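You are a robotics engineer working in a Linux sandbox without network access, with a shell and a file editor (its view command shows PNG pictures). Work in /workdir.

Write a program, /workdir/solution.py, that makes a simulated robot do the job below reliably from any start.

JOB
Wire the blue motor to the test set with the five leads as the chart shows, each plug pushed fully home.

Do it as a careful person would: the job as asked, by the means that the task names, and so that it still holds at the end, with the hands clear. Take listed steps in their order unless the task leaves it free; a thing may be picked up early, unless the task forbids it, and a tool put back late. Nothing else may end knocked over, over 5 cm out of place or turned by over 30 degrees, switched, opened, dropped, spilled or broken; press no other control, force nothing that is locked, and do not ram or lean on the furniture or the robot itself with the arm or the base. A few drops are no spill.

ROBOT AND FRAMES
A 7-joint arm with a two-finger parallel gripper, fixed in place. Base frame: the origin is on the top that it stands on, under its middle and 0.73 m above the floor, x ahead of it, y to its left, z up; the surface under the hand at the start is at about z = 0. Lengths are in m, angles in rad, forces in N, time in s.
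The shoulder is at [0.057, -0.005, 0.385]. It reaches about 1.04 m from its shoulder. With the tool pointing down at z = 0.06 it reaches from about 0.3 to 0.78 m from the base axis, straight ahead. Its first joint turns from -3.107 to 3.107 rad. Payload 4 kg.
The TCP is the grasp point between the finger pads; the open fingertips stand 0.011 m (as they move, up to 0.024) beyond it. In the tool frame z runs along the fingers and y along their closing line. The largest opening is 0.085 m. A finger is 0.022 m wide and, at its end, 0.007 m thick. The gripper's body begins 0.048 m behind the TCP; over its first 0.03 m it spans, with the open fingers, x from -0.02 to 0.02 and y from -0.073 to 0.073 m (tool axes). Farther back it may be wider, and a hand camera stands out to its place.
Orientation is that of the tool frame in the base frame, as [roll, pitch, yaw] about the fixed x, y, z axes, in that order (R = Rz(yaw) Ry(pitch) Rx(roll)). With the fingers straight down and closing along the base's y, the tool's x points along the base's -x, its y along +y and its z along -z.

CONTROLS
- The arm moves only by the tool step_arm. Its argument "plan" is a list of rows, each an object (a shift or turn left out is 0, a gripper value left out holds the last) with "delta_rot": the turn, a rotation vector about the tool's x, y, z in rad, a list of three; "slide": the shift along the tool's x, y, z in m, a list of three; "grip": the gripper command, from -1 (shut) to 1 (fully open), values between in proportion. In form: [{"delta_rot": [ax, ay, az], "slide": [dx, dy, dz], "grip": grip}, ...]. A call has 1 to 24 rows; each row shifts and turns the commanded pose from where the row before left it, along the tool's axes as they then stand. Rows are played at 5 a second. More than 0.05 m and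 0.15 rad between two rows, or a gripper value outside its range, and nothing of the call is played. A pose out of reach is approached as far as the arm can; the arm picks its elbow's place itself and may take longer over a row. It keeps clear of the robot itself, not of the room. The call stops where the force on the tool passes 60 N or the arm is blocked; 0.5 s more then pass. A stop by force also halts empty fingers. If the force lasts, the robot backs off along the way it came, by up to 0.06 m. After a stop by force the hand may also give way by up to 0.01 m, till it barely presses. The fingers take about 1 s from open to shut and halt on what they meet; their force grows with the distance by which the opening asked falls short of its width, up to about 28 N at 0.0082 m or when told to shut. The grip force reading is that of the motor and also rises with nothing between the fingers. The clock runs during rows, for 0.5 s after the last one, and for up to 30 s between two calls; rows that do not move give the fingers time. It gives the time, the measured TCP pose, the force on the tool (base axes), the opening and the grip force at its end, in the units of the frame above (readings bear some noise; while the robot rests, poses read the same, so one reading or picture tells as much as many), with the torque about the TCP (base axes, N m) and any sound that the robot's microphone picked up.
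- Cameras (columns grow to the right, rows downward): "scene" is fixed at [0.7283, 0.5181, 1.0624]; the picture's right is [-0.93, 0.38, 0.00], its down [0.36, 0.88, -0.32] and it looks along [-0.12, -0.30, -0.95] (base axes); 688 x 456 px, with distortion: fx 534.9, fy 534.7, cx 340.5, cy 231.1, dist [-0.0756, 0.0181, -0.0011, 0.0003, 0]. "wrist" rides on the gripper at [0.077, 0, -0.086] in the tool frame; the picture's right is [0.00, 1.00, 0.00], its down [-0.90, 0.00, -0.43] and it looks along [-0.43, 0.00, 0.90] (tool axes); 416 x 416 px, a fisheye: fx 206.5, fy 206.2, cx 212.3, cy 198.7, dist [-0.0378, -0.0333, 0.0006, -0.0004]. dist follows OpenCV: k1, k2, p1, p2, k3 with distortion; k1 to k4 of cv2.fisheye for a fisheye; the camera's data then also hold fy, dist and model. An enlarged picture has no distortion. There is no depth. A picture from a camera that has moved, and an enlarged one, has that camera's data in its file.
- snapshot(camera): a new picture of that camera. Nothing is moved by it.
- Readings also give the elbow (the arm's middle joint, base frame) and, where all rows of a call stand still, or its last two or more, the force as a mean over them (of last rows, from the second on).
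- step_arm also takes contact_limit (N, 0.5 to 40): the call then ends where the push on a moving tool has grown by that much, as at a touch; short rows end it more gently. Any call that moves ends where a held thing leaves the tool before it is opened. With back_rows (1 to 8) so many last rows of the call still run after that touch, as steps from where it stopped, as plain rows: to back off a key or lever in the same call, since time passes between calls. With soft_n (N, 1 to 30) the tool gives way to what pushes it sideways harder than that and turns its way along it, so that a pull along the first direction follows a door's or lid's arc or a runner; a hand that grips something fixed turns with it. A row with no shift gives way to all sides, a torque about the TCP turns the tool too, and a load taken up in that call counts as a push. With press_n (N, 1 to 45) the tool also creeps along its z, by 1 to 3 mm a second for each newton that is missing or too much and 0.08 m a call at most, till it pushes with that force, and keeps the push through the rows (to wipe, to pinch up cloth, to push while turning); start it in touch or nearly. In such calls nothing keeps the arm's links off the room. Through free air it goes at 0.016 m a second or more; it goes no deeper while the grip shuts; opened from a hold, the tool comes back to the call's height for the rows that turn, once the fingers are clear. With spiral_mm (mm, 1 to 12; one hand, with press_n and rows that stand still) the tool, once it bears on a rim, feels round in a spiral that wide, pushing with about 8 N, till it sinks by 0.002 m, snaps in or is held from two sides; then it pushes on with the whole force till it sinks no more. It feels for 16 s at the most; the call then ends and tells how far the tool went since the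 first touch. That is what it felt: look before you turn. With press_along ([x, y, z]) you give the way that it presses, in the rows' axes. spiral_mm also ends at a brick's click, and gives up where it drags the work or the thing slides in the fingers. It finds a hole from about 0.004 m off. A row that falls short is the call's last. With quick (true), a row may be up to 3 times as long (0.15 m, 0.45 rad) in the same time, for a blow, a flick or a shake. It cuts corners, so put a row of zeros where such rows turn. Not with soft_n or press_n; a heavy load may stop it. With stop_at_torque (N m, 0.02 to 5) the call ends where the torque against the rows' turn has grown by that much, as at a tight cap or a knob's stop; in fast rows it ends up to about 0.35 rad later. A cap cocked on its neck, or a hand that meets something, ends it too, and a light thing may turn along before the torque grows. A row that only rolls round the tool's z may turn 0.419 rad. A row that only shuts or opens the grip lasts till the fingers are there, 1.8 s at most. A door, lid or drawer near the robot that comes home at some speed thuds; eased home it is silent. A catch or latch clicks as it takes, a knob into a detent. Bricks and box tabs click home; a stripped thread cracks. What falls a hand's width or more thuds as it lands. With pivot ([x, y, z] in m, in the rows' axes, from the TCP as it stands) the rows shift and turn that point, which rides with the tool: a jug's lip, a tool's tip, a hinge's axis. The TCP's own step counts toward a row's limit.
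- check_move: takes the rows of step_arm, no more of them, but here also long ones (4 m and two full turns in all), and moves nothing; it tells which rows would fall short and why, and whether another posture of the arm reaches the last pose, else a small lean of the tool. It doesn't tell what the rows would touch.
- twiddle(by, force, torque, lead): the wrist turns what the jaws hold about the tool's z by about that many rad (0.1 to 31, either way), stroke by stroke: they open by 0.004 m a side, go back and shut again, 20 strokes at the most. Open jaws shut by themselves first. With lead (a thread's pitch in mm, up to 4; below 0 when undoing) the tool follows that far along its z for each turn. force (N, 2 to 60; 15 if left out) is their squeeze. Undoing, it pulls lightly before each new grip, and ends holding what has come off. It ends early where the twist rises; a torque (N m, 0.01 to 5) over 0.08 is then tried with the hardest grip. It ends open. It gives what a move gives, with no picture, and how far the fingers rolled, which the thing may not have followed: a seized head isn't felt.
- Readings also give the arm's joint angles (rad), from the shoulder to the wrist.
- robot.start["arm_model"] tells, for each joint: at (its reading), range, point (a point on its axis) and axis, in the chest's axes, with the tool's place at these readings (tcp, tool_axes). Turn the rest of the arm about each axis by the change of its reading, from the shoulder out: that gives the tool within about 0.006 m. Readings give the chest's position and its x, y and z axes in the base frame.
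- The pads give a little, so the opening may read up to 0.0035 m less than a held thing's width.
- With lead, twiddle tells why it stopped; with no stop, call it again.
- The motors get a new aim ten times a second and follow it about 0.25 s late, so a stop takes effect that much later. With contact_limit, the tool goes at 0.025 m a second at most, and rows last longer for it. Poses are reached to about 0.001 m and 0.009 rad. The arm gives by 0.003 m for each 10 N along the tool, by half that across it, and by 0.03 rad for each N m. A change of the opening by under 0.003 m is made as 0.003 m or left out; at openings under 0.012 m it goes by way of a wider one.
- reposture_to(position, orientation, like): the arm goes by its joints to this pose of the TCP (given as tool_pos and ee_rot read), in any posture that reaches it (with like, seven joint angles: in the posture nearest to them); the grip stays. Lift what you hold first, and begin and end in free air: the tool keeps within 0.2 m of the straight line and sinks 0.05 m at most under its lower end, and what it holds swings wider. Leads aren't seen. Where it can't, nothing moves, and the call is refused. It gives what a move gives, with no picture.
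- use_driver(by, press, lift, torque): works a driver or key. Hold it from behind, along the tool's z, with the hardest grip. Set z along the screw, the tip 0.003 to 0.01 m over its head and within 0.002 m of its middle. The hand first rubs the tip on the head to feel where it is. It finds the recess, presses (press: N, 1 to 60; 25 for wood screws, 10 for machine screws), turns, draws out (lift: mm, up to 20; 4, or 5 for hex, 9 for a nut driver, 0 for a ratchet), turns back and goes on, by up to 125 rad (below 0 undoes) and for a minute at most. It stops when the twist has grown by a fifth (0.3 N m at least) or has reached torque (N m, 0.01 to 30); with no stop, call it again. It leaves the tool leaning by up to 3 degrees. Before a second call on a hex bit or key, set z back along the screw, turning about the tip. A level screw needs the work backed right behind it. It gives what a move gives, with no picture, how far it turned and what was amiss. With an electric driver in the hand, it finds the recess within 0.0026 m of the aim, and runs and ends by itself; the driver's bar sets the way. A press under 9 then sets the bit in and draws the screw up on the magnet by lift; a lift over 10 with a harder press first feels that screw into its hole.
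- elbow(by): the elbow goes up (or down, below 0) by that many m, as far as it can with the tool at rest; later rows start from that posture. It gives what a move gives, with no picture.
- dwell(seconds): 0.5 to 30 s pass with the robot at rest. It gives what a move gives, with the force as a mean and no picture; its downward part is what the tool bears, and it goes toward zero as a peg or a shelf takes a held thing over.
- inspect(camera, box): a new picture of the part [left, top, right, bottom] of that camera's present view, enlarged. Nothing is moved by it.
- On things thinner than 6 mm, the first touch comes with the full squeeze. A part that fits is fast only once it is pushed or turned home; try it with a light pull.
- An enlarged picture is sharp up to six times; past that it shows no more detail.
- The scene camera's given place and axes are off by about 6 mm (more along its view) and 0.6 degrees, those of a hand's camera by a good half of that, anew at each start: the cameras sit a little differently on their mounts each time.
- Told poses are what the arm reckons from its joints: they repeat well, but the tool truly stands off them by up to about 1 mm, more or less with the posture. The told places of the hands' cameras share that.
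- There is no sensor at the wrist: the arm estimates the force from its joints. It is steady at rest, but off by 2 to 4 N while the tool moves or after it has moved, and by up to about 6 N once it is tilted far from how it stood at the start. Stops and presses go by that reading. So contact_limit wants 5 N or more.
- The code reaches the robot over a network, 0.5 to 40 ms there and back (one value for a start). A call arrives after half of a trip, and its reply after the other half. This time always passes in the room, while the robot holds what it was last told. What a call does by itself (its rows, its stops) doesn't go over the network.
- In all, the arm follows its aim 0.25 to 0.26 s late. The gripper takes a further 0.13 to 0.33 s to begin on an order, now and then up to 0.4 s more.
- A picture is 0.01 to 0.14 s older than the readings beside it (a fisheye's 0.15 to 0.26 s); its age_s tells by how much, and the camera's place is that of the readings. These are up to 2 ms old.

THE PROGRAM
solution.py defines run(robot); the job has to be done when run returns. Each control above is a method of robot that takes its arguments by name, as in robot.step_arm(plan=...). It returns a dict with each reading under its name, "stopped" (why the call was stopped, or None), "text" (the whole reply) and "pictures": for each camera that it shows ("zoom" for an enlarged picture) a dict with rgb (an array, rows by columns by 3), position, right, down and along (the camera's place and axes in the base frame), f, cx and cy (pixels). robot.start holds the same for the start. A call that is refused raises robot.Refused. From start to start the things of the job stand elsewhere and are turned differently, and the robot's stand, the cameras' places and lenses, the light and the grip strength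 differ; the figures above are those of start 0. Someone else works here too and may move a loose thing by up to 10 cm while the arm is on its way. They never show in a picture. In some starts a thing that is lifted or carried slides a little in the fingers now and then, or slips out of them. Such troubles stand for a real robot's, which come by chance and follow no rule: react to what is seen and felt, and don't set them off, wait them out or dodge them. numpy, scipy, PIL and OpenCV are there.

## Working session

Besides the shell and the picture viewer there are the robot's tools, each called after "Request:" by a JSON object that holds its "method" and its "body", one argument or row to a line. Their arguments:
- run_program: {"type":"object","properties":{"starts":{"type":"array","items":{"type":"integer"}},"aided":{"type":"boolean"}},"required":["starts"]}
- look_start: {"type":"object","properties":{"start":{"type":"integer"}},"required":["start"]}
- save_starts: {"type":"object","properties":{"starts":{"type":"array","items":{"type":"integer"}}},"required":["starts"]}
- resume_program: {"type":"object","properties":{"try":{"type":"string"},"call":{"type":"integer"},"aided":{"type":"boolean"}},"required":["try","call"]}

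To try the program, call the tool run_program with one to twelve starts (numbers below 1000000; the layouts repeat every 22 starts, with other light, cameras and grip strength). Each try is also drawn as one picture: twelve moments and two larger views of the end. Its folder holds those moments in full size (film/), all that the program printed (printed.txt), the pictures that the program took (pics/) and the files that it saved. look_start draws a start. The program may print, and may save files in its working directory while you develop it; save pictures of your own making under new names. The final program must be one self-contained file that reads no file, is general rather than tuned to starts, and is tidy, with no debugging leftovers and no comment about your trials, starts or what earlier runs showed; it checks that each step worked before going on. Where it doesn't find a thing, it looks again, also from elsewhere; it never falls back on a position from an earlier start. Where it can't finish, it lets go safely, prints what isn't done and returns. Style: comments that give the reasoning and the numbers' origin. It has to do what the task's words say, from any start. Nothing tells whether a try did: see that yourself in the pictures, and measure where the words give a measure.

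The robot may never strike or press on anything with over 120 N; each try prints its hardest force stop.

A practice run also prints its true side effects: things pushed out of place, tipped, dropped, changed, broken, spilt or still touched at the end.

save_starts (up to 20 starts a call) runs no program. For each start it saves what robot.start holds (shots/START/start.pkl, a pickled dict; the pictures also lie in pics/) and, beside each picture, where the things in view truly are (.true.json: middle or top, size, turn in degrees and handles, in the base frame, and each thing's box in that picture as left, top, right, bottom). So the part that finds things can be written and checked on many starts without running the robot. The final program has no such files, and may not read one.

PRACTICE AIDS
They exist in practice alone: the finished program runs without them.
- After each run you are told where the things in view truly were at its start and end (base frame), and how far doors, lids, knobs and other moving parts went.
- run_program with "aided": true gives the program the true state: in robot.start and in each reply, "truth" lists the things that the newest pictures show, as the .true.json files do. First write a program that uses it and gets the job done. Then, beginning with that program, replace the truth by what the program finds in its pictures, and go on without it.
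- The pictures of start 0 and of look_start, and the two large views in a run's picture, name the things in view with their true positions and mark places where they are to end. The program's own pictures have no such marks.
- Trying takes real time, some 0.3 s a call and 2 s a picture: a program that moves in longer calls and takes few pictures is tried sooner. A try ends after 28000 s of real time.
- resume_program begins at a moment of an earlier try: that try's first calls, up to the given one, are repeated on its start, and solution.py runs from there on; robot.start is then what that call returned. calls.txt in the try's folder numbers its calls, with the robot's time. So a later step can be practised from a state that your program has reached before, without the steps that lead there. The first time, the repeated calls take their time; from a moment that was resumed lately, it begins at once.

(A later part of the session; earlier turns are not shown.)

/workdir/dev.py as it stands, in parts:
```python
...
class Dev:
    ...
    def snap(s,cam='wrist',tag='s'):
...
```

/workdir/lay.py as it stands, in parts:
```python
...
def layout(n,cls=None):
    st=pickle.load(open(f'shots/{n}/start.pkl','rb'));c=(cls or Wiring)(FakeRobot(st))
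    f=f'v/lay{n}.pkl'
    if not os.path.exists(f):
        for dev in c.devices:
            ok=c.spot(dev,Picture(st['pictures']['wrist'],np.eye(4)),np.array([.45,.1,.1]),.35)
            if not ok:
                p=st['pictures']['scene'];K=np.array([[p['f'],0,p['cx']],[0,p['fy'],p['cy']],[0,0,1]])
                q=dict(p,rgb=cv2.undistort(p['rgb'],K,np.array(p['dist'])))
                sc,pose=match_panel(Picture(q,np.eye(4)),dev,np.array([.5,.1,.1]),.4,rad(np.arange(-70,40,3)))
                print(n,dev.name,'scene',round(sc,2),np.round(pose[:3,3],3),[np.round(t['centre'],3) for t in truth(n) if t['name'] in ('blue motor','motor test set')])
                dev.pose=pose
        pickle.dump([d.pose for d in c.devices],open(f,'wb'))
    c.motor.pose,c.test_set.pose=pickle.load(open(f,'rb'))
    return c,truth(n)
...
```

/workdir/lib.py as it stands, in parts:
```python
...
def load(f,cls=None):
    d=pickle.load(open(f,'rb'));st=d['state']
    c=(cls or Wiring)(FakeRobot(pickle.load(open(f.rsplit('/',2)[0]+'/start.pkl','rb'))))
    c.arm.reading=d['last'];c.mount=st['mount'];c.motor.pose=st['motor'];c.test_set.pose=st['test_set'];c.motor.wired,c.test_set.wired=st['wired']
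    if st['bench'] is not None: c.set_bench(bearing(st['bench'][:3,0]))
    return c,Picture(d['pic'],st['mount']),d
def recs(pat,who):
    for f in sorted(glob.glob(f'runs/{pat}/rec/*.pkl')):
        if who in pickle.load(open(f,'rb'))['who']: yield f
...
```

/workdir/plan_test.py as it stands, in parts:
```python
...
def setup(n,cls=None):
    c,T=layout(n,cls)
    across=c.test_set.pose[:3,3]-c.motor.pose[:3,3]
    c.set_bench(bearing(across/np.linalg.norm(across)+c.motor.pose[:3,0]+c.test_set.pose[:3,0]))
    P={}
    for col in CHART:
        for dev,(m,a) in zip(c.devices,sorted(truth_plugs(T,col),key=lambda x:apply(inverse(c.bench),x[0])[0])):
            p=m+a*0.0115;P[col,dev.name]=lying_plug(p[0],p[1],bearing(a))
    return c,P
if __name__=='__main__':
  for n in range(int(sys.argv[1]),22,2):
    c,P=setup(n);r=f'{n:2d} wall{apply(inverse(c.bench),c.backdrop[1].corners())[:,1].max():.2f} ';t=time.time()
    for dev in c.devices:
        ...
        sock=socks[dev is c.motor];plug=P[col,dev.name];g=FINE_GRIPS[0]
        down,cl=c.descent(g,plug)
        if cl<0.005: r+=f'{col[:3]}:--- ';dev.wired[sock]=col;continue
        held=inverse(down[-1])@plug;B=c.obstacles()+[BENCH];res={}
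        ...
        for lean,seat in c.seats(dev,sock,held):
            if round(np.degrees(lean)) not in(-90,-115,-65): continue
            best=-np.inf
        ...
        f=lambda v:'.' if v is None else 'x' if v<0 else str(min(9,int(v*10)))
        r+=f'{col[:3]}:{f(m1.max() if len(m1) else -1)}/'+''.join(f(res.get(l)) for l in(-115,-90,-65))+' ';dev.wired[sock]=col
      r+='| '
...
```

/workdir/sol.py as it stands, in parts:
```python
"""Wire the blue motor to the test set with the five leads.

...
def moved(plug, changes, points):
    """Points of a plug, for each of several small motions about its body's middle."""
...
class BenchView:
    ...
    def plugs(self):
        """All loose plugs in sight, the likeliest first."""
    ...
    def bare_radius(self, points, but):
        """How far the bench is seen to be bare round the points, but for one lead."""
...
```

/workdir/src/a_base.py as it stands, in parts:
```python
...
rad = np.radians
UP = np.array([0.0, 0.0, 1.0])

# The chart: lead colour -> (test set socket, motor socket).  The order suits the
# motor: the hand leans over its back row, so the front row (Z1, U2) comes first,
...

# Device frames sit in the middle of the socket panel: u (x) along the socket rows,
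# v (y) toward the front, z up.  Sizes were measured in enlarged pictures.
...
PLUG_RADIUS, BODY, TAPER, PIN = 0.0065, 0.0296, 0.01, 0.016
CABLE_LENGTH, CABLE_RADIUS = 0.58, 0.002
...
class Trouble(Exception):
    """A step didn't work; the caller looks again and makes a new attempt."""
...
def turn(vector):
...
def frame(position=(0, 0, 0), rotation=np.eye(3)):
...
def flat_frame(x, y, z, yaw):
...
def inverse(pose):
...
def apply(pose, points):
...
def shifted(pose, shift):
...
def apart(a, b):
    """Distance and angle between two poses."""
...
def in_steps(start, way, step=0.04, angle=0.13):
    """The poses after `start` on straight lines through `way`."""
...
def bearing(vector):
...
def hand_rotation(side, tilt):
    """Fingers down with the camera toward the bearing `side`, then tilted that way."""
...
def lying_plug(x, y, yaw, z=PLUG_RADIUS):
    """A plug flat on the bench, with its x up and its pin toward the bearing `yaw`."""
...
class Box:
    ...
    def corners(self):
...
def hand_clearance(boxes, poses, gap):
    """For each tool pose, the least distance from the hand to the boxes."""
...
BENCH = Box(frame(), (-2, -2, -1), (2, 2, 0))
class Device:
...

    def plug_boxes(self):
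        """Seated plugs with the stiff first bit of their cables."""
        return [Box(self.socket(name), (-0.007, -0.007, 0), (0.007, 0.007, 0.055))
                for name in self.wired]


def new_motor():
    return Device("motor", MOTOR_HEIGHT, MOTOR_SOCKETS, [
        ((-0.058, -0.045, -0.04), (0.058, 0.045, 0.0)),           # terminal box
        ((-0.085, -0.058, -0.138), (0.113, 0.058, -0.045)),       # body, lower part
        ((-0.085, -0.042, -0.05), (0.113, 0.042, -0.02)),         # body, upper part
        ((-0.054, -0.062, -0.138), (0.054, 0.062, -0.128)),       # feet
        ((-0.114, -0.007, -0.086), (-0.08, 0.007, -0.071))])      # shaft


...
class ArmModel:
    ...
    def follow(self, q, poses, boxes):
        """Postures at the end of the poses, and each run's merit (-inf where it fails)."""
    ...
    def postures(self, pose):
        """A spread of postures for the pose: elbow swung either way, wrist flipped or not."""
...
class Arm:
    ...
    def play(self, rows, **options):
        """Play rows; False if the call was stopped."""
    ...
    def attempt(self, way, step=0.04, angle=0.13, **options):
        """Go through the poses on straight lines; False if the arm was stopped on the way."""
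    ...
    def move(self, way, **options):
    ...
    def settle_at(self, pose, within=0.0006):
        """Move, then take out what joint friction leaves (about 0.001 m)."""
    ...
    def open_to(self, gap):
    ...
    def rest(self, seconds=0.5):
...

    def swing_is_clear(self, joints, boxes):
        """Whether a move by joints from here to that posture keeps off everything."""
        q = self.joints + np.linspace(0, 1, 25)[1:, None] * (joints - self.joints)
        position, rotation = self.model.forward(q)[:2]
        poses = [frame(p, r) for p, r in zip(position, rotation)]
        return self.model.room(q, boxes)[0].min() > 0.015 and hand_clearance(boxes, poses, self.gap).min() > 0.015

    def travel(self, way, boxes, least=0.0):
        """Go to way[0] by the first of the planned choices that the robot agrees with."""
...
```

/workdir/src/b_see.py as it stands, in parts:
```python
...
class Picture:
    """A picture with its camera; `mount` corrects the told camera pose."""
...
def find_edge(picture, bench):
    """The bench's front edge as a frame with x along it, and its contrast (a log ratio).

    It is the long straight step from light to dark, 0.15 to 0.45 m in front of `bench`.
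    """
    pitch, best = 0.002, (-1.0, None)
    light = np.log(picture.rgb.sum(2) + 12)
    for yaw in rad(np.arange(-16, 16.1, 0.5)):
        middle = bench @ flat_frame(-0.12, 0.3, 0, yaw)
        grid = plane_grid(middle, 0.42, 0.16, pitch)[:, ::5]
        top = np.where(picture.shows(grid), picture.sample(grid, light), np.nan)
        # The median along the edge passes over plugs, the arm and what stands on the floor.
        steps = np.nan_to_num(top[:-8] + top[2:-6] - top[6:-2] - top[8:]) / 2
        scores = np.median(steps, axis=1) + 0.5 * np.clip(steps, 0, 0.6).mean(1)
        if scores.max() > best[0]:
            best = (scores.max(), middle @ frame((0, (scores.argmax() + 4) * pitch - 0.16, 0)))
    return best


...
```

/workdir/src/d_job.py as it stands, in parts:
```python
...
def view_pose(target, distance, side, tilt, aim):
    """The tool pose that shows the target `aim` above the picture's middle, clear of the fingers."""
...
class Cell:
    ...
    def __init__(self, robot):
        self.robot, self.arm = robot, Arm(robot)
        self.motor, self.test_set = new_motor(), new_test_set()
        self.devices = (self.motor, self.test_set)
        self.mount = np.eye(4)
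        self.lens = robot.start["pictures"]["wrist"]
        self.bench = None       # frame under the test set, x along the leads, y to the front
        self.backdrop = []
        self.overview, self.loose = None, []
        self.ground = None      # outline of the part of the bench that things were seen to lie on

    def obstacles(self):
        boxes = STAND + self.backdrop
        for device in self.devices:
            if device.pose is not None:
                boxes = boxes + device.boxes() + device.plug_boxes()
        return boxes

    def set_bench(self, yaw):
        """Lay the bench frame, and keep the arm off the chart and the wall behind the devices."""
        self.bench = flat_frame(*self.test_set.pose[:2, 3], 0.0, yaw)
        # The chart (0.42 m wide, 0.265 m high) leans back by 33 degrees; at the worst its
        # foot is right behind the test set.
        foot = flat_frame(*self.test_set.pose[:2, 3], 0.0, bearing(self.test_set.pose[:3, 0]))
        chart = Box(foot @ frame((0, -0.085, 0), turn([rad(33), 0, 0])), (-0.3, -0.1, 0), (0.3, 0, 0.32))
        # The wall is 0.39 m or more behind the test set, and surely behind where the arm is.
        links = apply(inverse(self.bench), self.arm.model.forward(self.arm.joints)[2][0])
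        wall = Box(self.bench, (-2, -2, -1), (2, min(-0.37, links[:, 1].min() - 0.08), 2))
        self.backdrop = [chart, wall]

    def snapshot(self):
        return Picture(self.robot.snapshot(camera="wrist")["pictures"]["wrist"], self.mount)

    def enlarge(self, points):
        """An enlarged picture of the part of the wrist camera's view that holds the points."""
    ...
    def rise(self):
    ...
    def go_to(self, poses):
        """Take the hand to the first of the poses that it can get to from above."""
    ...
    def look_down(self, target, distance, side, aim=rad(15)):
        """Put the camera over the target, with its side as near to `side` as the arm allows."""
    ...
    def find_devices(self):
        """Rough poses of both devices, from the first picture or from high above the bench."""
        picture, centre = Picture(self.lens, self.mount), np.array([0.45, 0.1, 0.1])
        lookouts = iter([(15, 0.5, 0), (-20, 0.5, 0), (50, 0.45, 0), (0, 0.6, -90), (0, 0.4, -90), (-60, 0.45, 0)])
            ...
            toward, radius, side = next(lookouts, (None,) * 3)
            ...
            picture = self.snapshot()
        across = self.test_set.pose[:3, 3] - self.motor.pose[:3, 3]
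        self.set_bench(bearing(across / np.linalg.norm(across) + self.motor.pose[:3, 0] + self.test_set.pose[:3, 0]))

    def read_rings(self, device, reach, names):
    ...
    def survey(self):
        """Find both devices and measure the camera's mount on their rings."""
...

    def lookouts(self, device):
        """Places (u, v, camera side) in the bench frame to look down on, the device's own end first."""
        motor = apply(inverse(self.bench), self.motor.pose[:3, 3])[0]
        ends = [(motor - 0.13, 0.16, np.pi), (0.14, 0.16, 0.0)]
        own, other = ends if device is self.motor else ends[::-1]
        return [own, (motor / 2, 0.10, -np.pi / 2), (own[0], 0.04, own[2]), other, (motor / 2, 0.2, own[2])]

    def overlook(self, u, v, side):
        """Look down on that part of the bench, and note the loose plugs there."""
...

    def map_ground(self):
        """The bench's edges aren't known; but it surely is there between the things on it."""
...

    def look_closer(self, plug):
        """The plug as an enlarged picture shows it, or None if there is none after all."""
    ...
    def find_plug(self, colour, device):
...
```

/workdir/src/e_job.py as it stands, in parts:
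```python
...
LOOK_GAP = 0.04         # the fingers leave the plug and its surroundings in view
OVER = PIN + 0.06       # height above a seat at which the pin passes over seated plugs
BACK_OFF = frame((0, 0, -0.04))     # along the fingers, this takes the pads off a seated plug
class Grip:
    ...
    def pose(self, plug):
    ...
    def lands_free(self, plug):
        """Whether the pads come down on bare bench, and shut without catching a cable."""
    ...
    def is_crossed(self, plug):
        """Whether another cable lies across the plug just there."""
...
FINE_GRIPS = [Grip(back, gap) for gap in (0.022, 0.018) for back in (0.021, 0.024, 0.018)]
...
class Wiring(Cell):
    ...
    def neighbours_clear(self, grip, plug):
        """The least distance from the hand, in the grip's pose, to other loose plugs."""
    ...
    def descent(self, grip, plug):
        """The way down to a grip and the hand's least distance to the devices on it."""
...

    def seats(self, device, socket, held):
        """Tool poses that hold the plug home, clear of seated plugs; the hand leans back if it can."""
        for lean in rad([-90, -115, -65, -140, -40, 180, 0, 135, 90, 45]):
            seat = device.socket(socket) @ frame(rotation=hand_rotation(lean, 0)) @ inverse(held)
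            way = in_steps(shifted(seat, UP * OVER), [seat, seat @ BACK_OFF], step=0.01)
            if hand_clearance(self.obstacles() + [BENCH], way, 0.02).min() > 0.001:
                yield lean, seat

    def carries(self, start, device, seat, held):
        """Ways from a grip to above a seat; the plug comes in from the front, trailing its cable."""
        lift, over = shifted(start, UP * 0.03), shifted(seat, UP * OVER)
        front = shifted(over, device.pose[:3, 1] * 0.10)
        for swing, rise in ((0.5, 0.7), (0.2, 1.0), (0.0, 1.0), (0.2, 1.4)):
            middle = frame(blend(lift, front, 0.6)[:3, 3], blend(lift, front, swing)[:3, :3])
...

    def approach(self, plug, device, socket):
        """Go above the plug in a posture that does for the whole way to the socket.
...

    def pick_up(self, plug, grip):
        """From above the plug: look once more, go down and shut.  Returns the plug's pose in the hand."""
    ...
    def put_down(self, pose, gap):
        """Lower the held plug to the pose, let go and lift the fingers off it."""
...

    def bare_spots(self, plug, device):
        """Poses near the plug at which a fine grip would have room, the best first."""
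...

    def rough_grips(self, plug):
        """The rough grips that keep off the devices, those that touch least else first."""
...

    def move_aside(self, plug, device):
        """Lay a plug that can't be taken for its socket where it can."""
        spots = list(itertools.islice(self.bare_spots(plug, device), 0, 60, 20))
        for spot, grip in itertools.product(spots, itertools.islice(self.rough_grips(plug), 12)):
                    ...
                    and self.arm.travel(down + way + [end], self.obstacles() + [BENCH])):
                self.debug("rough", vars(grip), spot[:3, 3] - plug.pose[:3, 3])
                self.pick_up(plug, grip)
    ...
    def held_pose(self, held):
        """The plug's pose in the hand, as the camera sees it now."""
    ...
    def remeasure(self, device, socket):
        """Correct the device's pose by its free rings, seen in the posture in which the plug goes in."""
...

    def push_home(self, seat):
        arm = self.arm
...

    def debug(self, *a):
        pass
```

```bash
cd /workdir && python3 - <<'EOF'
def sub(f,*pairs):
    s=open(f).read()
    for a,b in pairs:
        assert s.count(a)==1,(f,a,s.count(a))
        s=s.replace(a,b)
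    open(f,'w').write(s)
open('sub.py','w').write('''def sub(f,*pairs):
    s=open(f).read()
    for a,b in pairs:
        assert s.count(a)==1,(f,a,s.count(a))
        s=s.replace(a,b)
    open(f,'w').write(s)
def between(f,a,b,new):
    s=open(f).read();assert s.count(a)==1,(a,s.count(a));i=s.index(a);j=s.index(b,i) if b else len(s)
    open(f,'w').write(s[:i]+new+s[j:])
''')
from sub import between
between('src/a_base.py','# The chart: lead colour','# Device frames','''# The chart: lead colour -> (test set socket, motor socket).  The order suits the motor:
# the hand leans over its back row and toward the test set, so the front row (U2, Z1)
# comes first, and each row is filled from the shaft's side.
CHART = {"black": ("N1", "U2"), "yellow": ("CAP", "Z1"), "green": ("PE", "E"),
         "blue": ("N2", "Z2"), "red": ("L", "U1")}

''')
between('src/a_base.py','    def plug_boxes(self):','\n\ndef new_motor','''    def plug_boxes(self):
        """Seated plugs with their tapers; the cables above them give way."""
        return [Box(self.socket(name), (-half, -half, 0), (half, half, top))
                for name in self.wired for half, top in ((PLUG_RADIUS, BODY), (0.004, BODY + TAPER + 0.004))]
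''')
sub('src/a_base.py',('''    def swing_is_clear(''','''    def best_merit(self, way, boxes):
        return self.model.follow(self.model.postures(way[0]), in_steps(way[0], way), boxes)[1].max(initial=-np.inf)

    def swing_is_clear('''))
between('src/d_job.py','        self.bench = None ','    def obstacles','''        self.bench = None       # frame on the front edge, level with the test set: x along it, y outward
        self.backdrop = []
        self.overview, self.loose = None, []

''')
between('src/d_job.py','    def set_bench','    def snapshot','''    def set_bench(self, edge):
        """Lay the bench frame on that edge, and keep the arm off the chart and the wall."""
        self.bench = edge @ frame((apply(inverse(edge), self.test_set.pose[:3, 3])[0], 0, 0))
        # The chart (0.42 m wide, 0.265 m high) stands behind the test set, 0.40 m or more
        # from the edge, and leans back by 33 degrees.
        chart = Box(self.bench @ frame((0, -0.40, 0), turn([rad(33), 0, 0])), (-0.3, -0.1, 0), (0.3, 0, 0.32))
        # The bench is 0.70 m deep; the elbow is 0.015 m thicker than the links.
        self.backdrop = [chart, Box(self.bench, (-2, -2, -1), (2, -0.675, 2))]

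    def on_bench(self, points):
        """Points in the bench frame."""
        return apply(inverse(self.bench), points)

''')
sub('src/d_job.py',('''        across = self.test_set.pose[:3, 3] - self.motor.pose[:3, 3]
        self.set_bench(bearing(across / np.linalg.norm(across) + self.motor.pose[:3, 0] + self.test_set.pose[:3, 0]))
''','''        # The devices stand in a row along the bench, within 8 degrees, some 0.3 m from its edge.
        across = self.test_set.pose[:3, 3] - self.motor.pose[:3, 3]
        yaw = bearing(across / np.linalg.norm(across) + self.motor.pose[:3, 0] + self.test_set.pose[:3, 0])
        self.set_bench(flat_frame(*self.test_set.pose[:2, 3], 0.0, yaw) @ frame((0, 0.3, 0)))
        self.take_edge(Picture(self.robot.start["pictures"]["scene"], np.eye(4)))

    def take_edge(self, picture):
        contrast, edge = find_edge(picture, self.bench)
        if contrast > 0.3:      # the true edge has 0.45 or more
            self.set_bench(edge)
'''))
between('src/d_job.py','    def lookouts','    def overlook','''    def lookouts(self, device):
        """Places (u, v, camera side) in the bench frame to look down on, the device's own end first."""
        motor = self.on_bench(self.motor.pose[:3, 3])[0]
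        ends = [(motor - 0.13, -0.13, np.pi), (0.14, -0.13, 0.0)]
        own, other = ends if device is self.motor else ends[::-1]
        return [own, (motor / 2, -0.17, -np.pi / 2), (own[0], -0.27, own[2]), other, (motor / 2, -0.05, own[2])]

''')
between('src/d_job.py','    def map_ground','    def look_closer','''    def measure_edge(self):
        """The scene camera puts the edge up to 0.025 m off, and plugs lie as near to it as that."""
        middle = apply(self.bench, (-0.15, -0.1, 0))
        if self.look_down(middle, 0.45, bearing(self.bench[:3, 1]), aim=0.0):
            self.take_edge(self.snapshot())

''')
sub('src/b_see.py',("It is the long straight step from light to dark, 0.15 to 0.45 m in front of `bench`.","It is the long straight step from light to dark within 0.15 m of the frame `bench`."),
("flat_frame(-0.12, 0.3, 0, yaw)","flat_frame(-0.12, 0, 0, yaw)"))

between('src/e_job.py','    def seats(','    def carries','''    def seats(self, device, socket, held):
        """The plug's poses at home, with the tool's, in which the hand clears seated plugs.

        The hand always leans back: at the front or sides its camera would hook a cable.
        """
        for lean in rad([-90, -75, -105, -60, -120, -45]):
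            home = device.socket(socket) @ frame(rotation=hand_rotation(lean, 0))
            seat = home @ inverse(held)
            way = in_steps(shifted(seat, UP * OVER), [seat, seat @ BACK_OFF], step=0.01)
            if hand_clearance(self.obstacles() + [BENCH], way, 0.02).min() > 0.001:
                yield lean, seat

''')
between('src/e_job.py','    def approach(','    def pick_up','''    def routes(self, grip, plug, device, socket):
        """Whole ways from above a plug to its socket, each with the hand's lean and the carry."""
        down = self.descent(grip, plug)[0]
        held = inverse(down[-1]) @ plug
        for lean, seat in self.seats(device, socket, held):
            for carry in itertools.islice(self.carries(down[-1], device, seat, held), 2):
                yield down + carry + [seat, seat @ BACK_OFF], lean, carry

    def approach(self, plug, device, socket):
        """Go above the plug in a posture that does for the whole way to the socket.

        Returns the grip, the hand's lean at the socket and the carry, or None.
        """
        # A neighbour that is brushed by a millimetre just rolls aside.
        grip = next((grip for grip in FINE_GRIPS if grip.lands_free(plug) and not grip.is_crossed(plug)
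                     and self.neighbours_clear(grip, plug.pose) > -0.001 and self.descent(grip, plug.pose)[1] > 0.005), None)
        if not grip:
            self.debug("nogrip", [(int(g.lands_free(plug)), int(g.is_crossed(plug)), round(self.neighbours_clear(g, plug.pose), 3), round(self.descent(g, plug.pose)[1], 3)) for g in FINE_GRIPS[3:4]])
            return None
        routes = list(self.routes(grip, plug.pose, device, socket))
        for least in (0.55, 0.3, 0.0):
            for way, lean, carry in routes:
                if self.arm.travel(way, self.obstacles() + [BENCH], least):
                    return grip, lean, carry
        self.debug("noroute", len(routes))
        return None

''')
between('src/e_job.py','    def bare_spots','    def rough_grips','''    def bare_spots(self, plug, device, socket):
        """Poses near the plug from which it could go straight to its socket, the best first."""
        way_out = bearing(self.bench[:3, 0]) + (np.pi if device is self.motor else 0)
        shifts = np.arange(-0.18, 0.181, 0.01)
        trials = np.array(list(itertools.product(shifts, shifts, rad([0, 15, -15, 30, -30]))))
        fronts = apply(flat_frame(*plug.pose[:3, 3], way_out), trials * (1, 1, 0))
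        pins = np.c_[np.cos(way_out + trials[:, 2]), np.sin(way_out + trials[:, 2]), np.zeros(len(trials))]
        # The pads need 0.02 m to each side of the body, the pin and the tail half as much.
        along, need = np.array([(0.012, 0.01), (-0.008, 0.017), (-0.02, 0.021), (-0.032, 0.019), (-0.05, 0.008)]).T
        points = fronts[:, None] + along[:, None] * pins[:, None]
        spare = (self.overview.bare_radius(points, plug.colour) - need).min(1)
        inland = -self.on_bench(points)[..., 1].max(1)
        # Sideways is best: forward drags the cable, and back lays it in loops.
        merit = (np.minimum(spare, 0.012) - 0.08 * np.hypot(1.4 * trials[:, 0], trials[:, 1])
                 - 0.008 * np.abs(trials[:, 2]) + 0.15 * np.minimum(inland, 0.09))
        allowed = (spare > -0.003) & (inland > 0.045) & (np.hypot(*trials[:, :2].T) + 0.05 * np.abs(trials[:, 2]) > 0.015)
        for other in self.devices:
            for name in (name for name, colour in other.wired.items() if colour == plug.colour):
                allowed &= np.linalg.norm(other.socket(name)[:3, 3] - points[:, -1], axis=1) < CABLE_LENGTH - 0.09
        grip, judged = FINE_GRIPS[0], []
        for i in np.flatnonzero(allowed)[np.argsort(-merit[allowed])]:
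            spot = lying_plug(*fronts[i, :2], way_out + trials[i, 2])
            if (all(np.linalg.norm(fronts[i] - other) > 0.025 for other in judged)
                    and hand_clearance(self.obstacles(), [grip.pose(spot)], LOOK_GAP).min() > 0.014):
                judged.append(fronts[i])
                if any(self.arm.best_merit(way, self.obstacles() + [BENCH]) > 0.15
                       for way, _, _ in self.routes(grip, spot, device, socket)):
                    yield spot

''')
sub('src/e_job.py',("def move_aside(self, plug, device):","def move_aside(self, plug, device, socket):"),
("spots = list(itertools.islice(self.bare_spots(plug, device), 0, 60, 20))","spots = list(itertools.islice(self.bare_spots(plug, device, socket), 3))"),
('self.debug("rough", vars(grip), spot[:3, 3] - plug.pose[:3, 3])','self.debug("rough", vars(grip), self.on_bench([plug.pose[:3, 3], spot[:3, 3]])[:, :2].round(2).tolist())'))
between('src/e_job.py','    def push_home','    def debug','''    def enter(self, seat):
        """Put the pin into the hole; `seat` is the tool's pose with the plug home."""
        arm = self.arm

        def depth():
            return PIN + seat[2, 3] - arm.pose[2, 3]

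        arm.settle_at(shifted(seat, UP * (PIN + 0.004)))
        # The pin slides in for 0.009 m against 6 N at most, so more force means it is on the rim.
        arm.attempt([shifted(seat, UP * (PIN - 0.008))], step=0.002, contact_limit=10)
        if depth() < 0.003:
            self.debug("spiral", round(depth(), 4))
            arm.play([{}] * 3, press_n=10, spiral_mm=5, press_along=(arm.pose[:3, :3].T @ -UP).tolist())
        if depth() < 0.003 or arm.gap < 0.011:
            raise Trouble("the pin didn't find the hole")

    def push_home(self, seat):
        """Push till the force tells that the plug is at its stop; True if it was heard to snap."""
        arm = self.arm
        # The catch takes about 18 N, and the outstretched arm gives by up to 0.015 m under 30 N.
        if arm.attempt([shifted(arm.pose, UP * (seat[2, 3] - 0.02 - arm.pose[2, 3]))], step=0.002, contact_limit=28):
            self.debug("push not stopped")
        return "snap" in arm.reading["text"]

    def wire(self, colour, device, socket):
        arm = self.arm
        plug = self.find_plug(colour, device)
        plan = self.approach(plug, device, socket)
        if not plan:
            self.move_aside(plug, device, socket)
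            return
        grip, lean, carry = plan
        meant = self.pick_up(plug, grip)
        if not 0.011 < arm.gap < 0.015:
            raise Trouble("the fingers didn't get the plug alone")
        self.carry(carry)
        arm.rest()
        self.remeasure(device, socket)
        held = self.held_pose(meant)
        self.debug("over", meant, held)
        home = device.socket(socket) @ frame(rotation=hand_rotation(lean, 0))
        seat = home @ inverse(held)
        self.enter(seat)
        if not self.push_home(seat):
            # A plug that has slid or swung in the pads is set right by a new grip, while the hole holds it.
            self.debug("regrip", seat, arm.pose)
            lift = np.clip(arm.pose[2, 3] - seat[2, 3], 0, 0.008)
            arm.open_to(0.02)
            seat = frame(np.r_[arm.pose[:2, 3], seat[2, 3]], seat[:3, :3]) @ held @ inverse(meant)
            arm.move([shifted(seat, UP * lift)], step=0.004)
            arm.open_to(0)
            if not self.push_home(seat):
                raise Trouble("the plug didn't snap home")
        self.debug("home", round(np.degrees(lean)), seat, arm.pose)
        arm.open_to(0.022)
        self.trail = []
        device.wired[socket] = colour
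        arm.attempt([arm.pose @ BACK_OFF], step=0.02)
        arm.rest()
        self.enlarge(apply(device.socket(socket), [(-0.02, -0.02, 0), (0.02, 0.02, 0.05)]))

    def recover(self):
        """Take a plug that is still held back to where it lay, and free the hand."""
        arm = self.arm
        if self.trail and arm.gap > 0.002:
            nearest = int(np.argmin([apart(arm.pose, pose)[0] for pose in self.trail]))
            arm.attempt(self.trail[nearest:0:-1], step=0.025, angle=0.1)
            self.put_down(self.trail[0], arm.gap + 0.007)
        self.trail = []
        self.rise()

    def last_look(self):
        for device in self.devices:
            middle = apply(device.pose, (*np.mean(list(device.sockets.values()), axis=0), 0.015))
            for side, tilt in ((-90, 0), (90, 0), (-70, 0)):
                side = bearing(device.pose[:3, 0]) + rad(side)
                if self.go_to(view_pose(middle, 0.26, side + rad(swing), rad(tilt), rad(-8)) for swing in (0, 30, -30)):
                    self.enlarge(np.array([apply(device.socket(name), [(-0.012, -0.012, 0), (0.012, 0.012, 0.045)]) for name in device.sockets]).reshape(-1, 3))

    def work(self):
        self.survey()
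        self.measure_edge()
        # Lead by lead: a cable that is fast at both ends can't be swept away by the next.
        for colour, sockets in CHART.items():
            for device, socket in zip(self.devices, sockets[::-1]):
                for _ in range(4):
                    if socket not in device.wired:
                        self.debug("=====", colour, device.name)
                        try:
                            self.wire(colour, device, socket)
                        except Trouble as trouble:
                            self.debug("TROUBLE", trouble)
                            self.recover()
        self.last_look()
        self.rise()

''')
sub('lib.py',("c.set_bench(bearing(st['bench'][:3,0]))","c.set_bench(st['bench'])"))
sub('plan_test.py',("""    c.set_bench(bearing(across/np.linalg.norm(across)+c.motor.pose[:3,0]+c.test_set.pose[:3,0]))
""","""    c.find_devices()
"""),("not in(-90,-115,-65)","not in LL"),("for l in(-115,-90,-65)","for l in LL"),("if __name__","LL=(-120,-105,-90,-75,-60,-45)\nif __name__"),
("r=f'{n:2d} wall{apply(inverse(c.bench),c.backdrop[1].corners())[:,1].max():.2f} '","r=f'{n:2d} '"),
("        down,cl=c.descent(g,plug)\n","""        for k in range(30):
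            down,cl=c.descent(g,plug)
            if cl>=0.005: break
            plug=shifted(plug,c.bench[:3,1]*.01)
"""),("r+=f'{col[:3]}:{f(m1.max() if len(m1) else -1)}/'","r+=f'{col[:3]}{k or str()}:'"))
EOF
./build.sh; (python3 plan_test.py 0 > v/a.txt &  python3 plan_test.py 1 > v/b.txt; wait); sort -n v/a.txt v/b.txt
```

```text
 0 bla:xx3788 yel:xx7888 gre:xx2678 blu:xx4444 red:x36558 | bla:333xxx yel:8776x. gre:666781 blu:76672. red:88xxxx | 
 1 bla1:xxxxxx yel:x58888 gre:x27855 blu:x58877 red:266666 | bla4:55555x yel:88888. gre:..8888 blu:55555. red:8888xx | 
 2 bla:xxx266 yel:xxx468 gre:xxxx68 blu:xxx444 red:xxx578 | bla:87667x yel:88668. gre:.67788 blu:44444. red:55551x | 
 3 bla:xx3555 yel:x26777 gre:xxx.68 blu:xx..67 red2:x...55 | bla1:xxxxxx yel:44443. gre:.67787 blu:55555. red:665xxx | 
 4 bla:xxxxxx yel:x47888 gre:x.4556 blu:145786 red:457887 | bla:8877xx yel:88788. gre:357888 blu:67777. red1:2222xx | 
 5 bla:xxx355 yel:xxx684 gre:xxxx56 blu:xxx466 red:xx3673 | bla2:444443 yel:88778. gre:487888 blu1:11111. red:87667x | 
 6 bla1:xx3555 yel:xx7888 gre:xx2787 blu:xx5555 red:x37788 | bla:77774x yel:88888. gre:.57888 blu:44444. red:6666xx | 
 7 bla10:xxxxxx yel:xxxx67 gre:xxxx36 blu:xxxxxx red:xxxx44 | bla4:444442 yel:76677. gre:566788 blu:55555. red:87786x | 
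 8 bla4:x34444 yel:x68887 gre5:x25774 blu5:xxxxxx red:366666 | bla5:555xxx yel:6552x. gre:43468x blu:5455x. red:87xxxx | 
 9 bla1:x22222 yel:x78887 gre:x38875 blu:168886 red:488887 | bla5:5555xx yel:88884. gre:..8888 blu:55555. red:666xxx | 
10 bla11:xx1111 yel:x26888 gre:xx2222 blu:xx4444 red:x56666 | bla5:555xxx yel:6556x. gre:534583 blu:54465. red:333xxx | 
11 bla2:xxx555 yel:xx4888 gre:xxx688 blu:xx3444 red1:xxxxxx | bla:6655xx yel:8656x. gre:665688 blu:86568. red3:444xxx | 
12 bla3:xxx477 yel:xxx588 gre:xxx388 blu1:xxxxxx red:xx2888 | bla:7776xx yel:8788x. gre:766888 blu:55555. red:888xxx | 
13 bla6:xxx222 yel:xx4888 gre6:xxx444 blu:xx3444 red:xx5555 | bla7:xxxxxx yel:77777. gre:888888 blu:55555. red:8878xx | 
14 bla2:xx1333 yel:xx5888 gre:xxx587 blu1:xx3555 red:xx7888 | bla1:444444 yel:88888. gre:.56888 blu:44444. red:88878x | 
15 bla15:xx5555 yel:x28888 gre:xx5887 blu:x36666 red:x68887 | bla5:444xxx yel:8767x. gre:776783 blu:77675. red:776xxx | 
16 bla4:xxx444 yel:xx2788 gre:xxx378 blu4:xxx677 red:xx4888 | bla3:6664xx yel:6568x. gre:434687 blu:54588. red:555xxx | 
17 bla:xxx666 yel:xx4687 gre4:xxxxxx blu3:xx4554 red3:x25555 | bla:7667xx yel:75577. gre1:644666 blu2:65567. red:7662xx | 
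18 bla4:xxx555 yel:xx2688 gre:xxx688 blu:xx2777 red:xx7888 | bla:xxxxxx yel:8888x. gre:578888 blu:88888. red:333xxx | 
19 bla3:xxx444 yel:xx4467 gre:xxx378 blu2:xx2222 red:x27777 | bla:3333xx yel:xxxxx. gre:.67888 blu2:44444. red:555xxx | 
20 bla3:xxx344 yel:xxx488 gre:xxxx35 blu:xxxx45 red:xxx588 | bla4:5555xx yel:66666. gre:.77888 blu1:66666. red:6666xx | 
21 bla3:xx1555 yel:xx6888 gre:xxx688 blu3:xxxxxx red:xx6788 | bla3:2222xx yel:88886. gre:.68888 blu2:44444. red:888xxx | 
```

```bash
cd /workdir && cat > summ.py <<'EOF'
# per run: what the last truth says about the plugs, and device moves
from lib import *
for run in sorted(glob.glob('runs/'+sys.argv[1])):
    seen={};first={};moved=[]
    for f in sorted(glob.glob(run+'/rec/*.pkl')):
        d=pickle.load(open(f,'rb'))
        for t in d['truth'] or []:
            if t['name'] in('blue motor','motor test set','wiring chart'):
                if t['name'] in seen and np.linalg.norm(np.subtract(t['centre'],seen[t['name']]))>.004: moved.append((f[-8:-4],t['name'],np.round(np.subtract(t['centre'],seen[t['name']]),3).tolist()))
                seen[t['name']]=t['centre']
    print(run[5:],moved)
EOF
```

```text
(no output)
```

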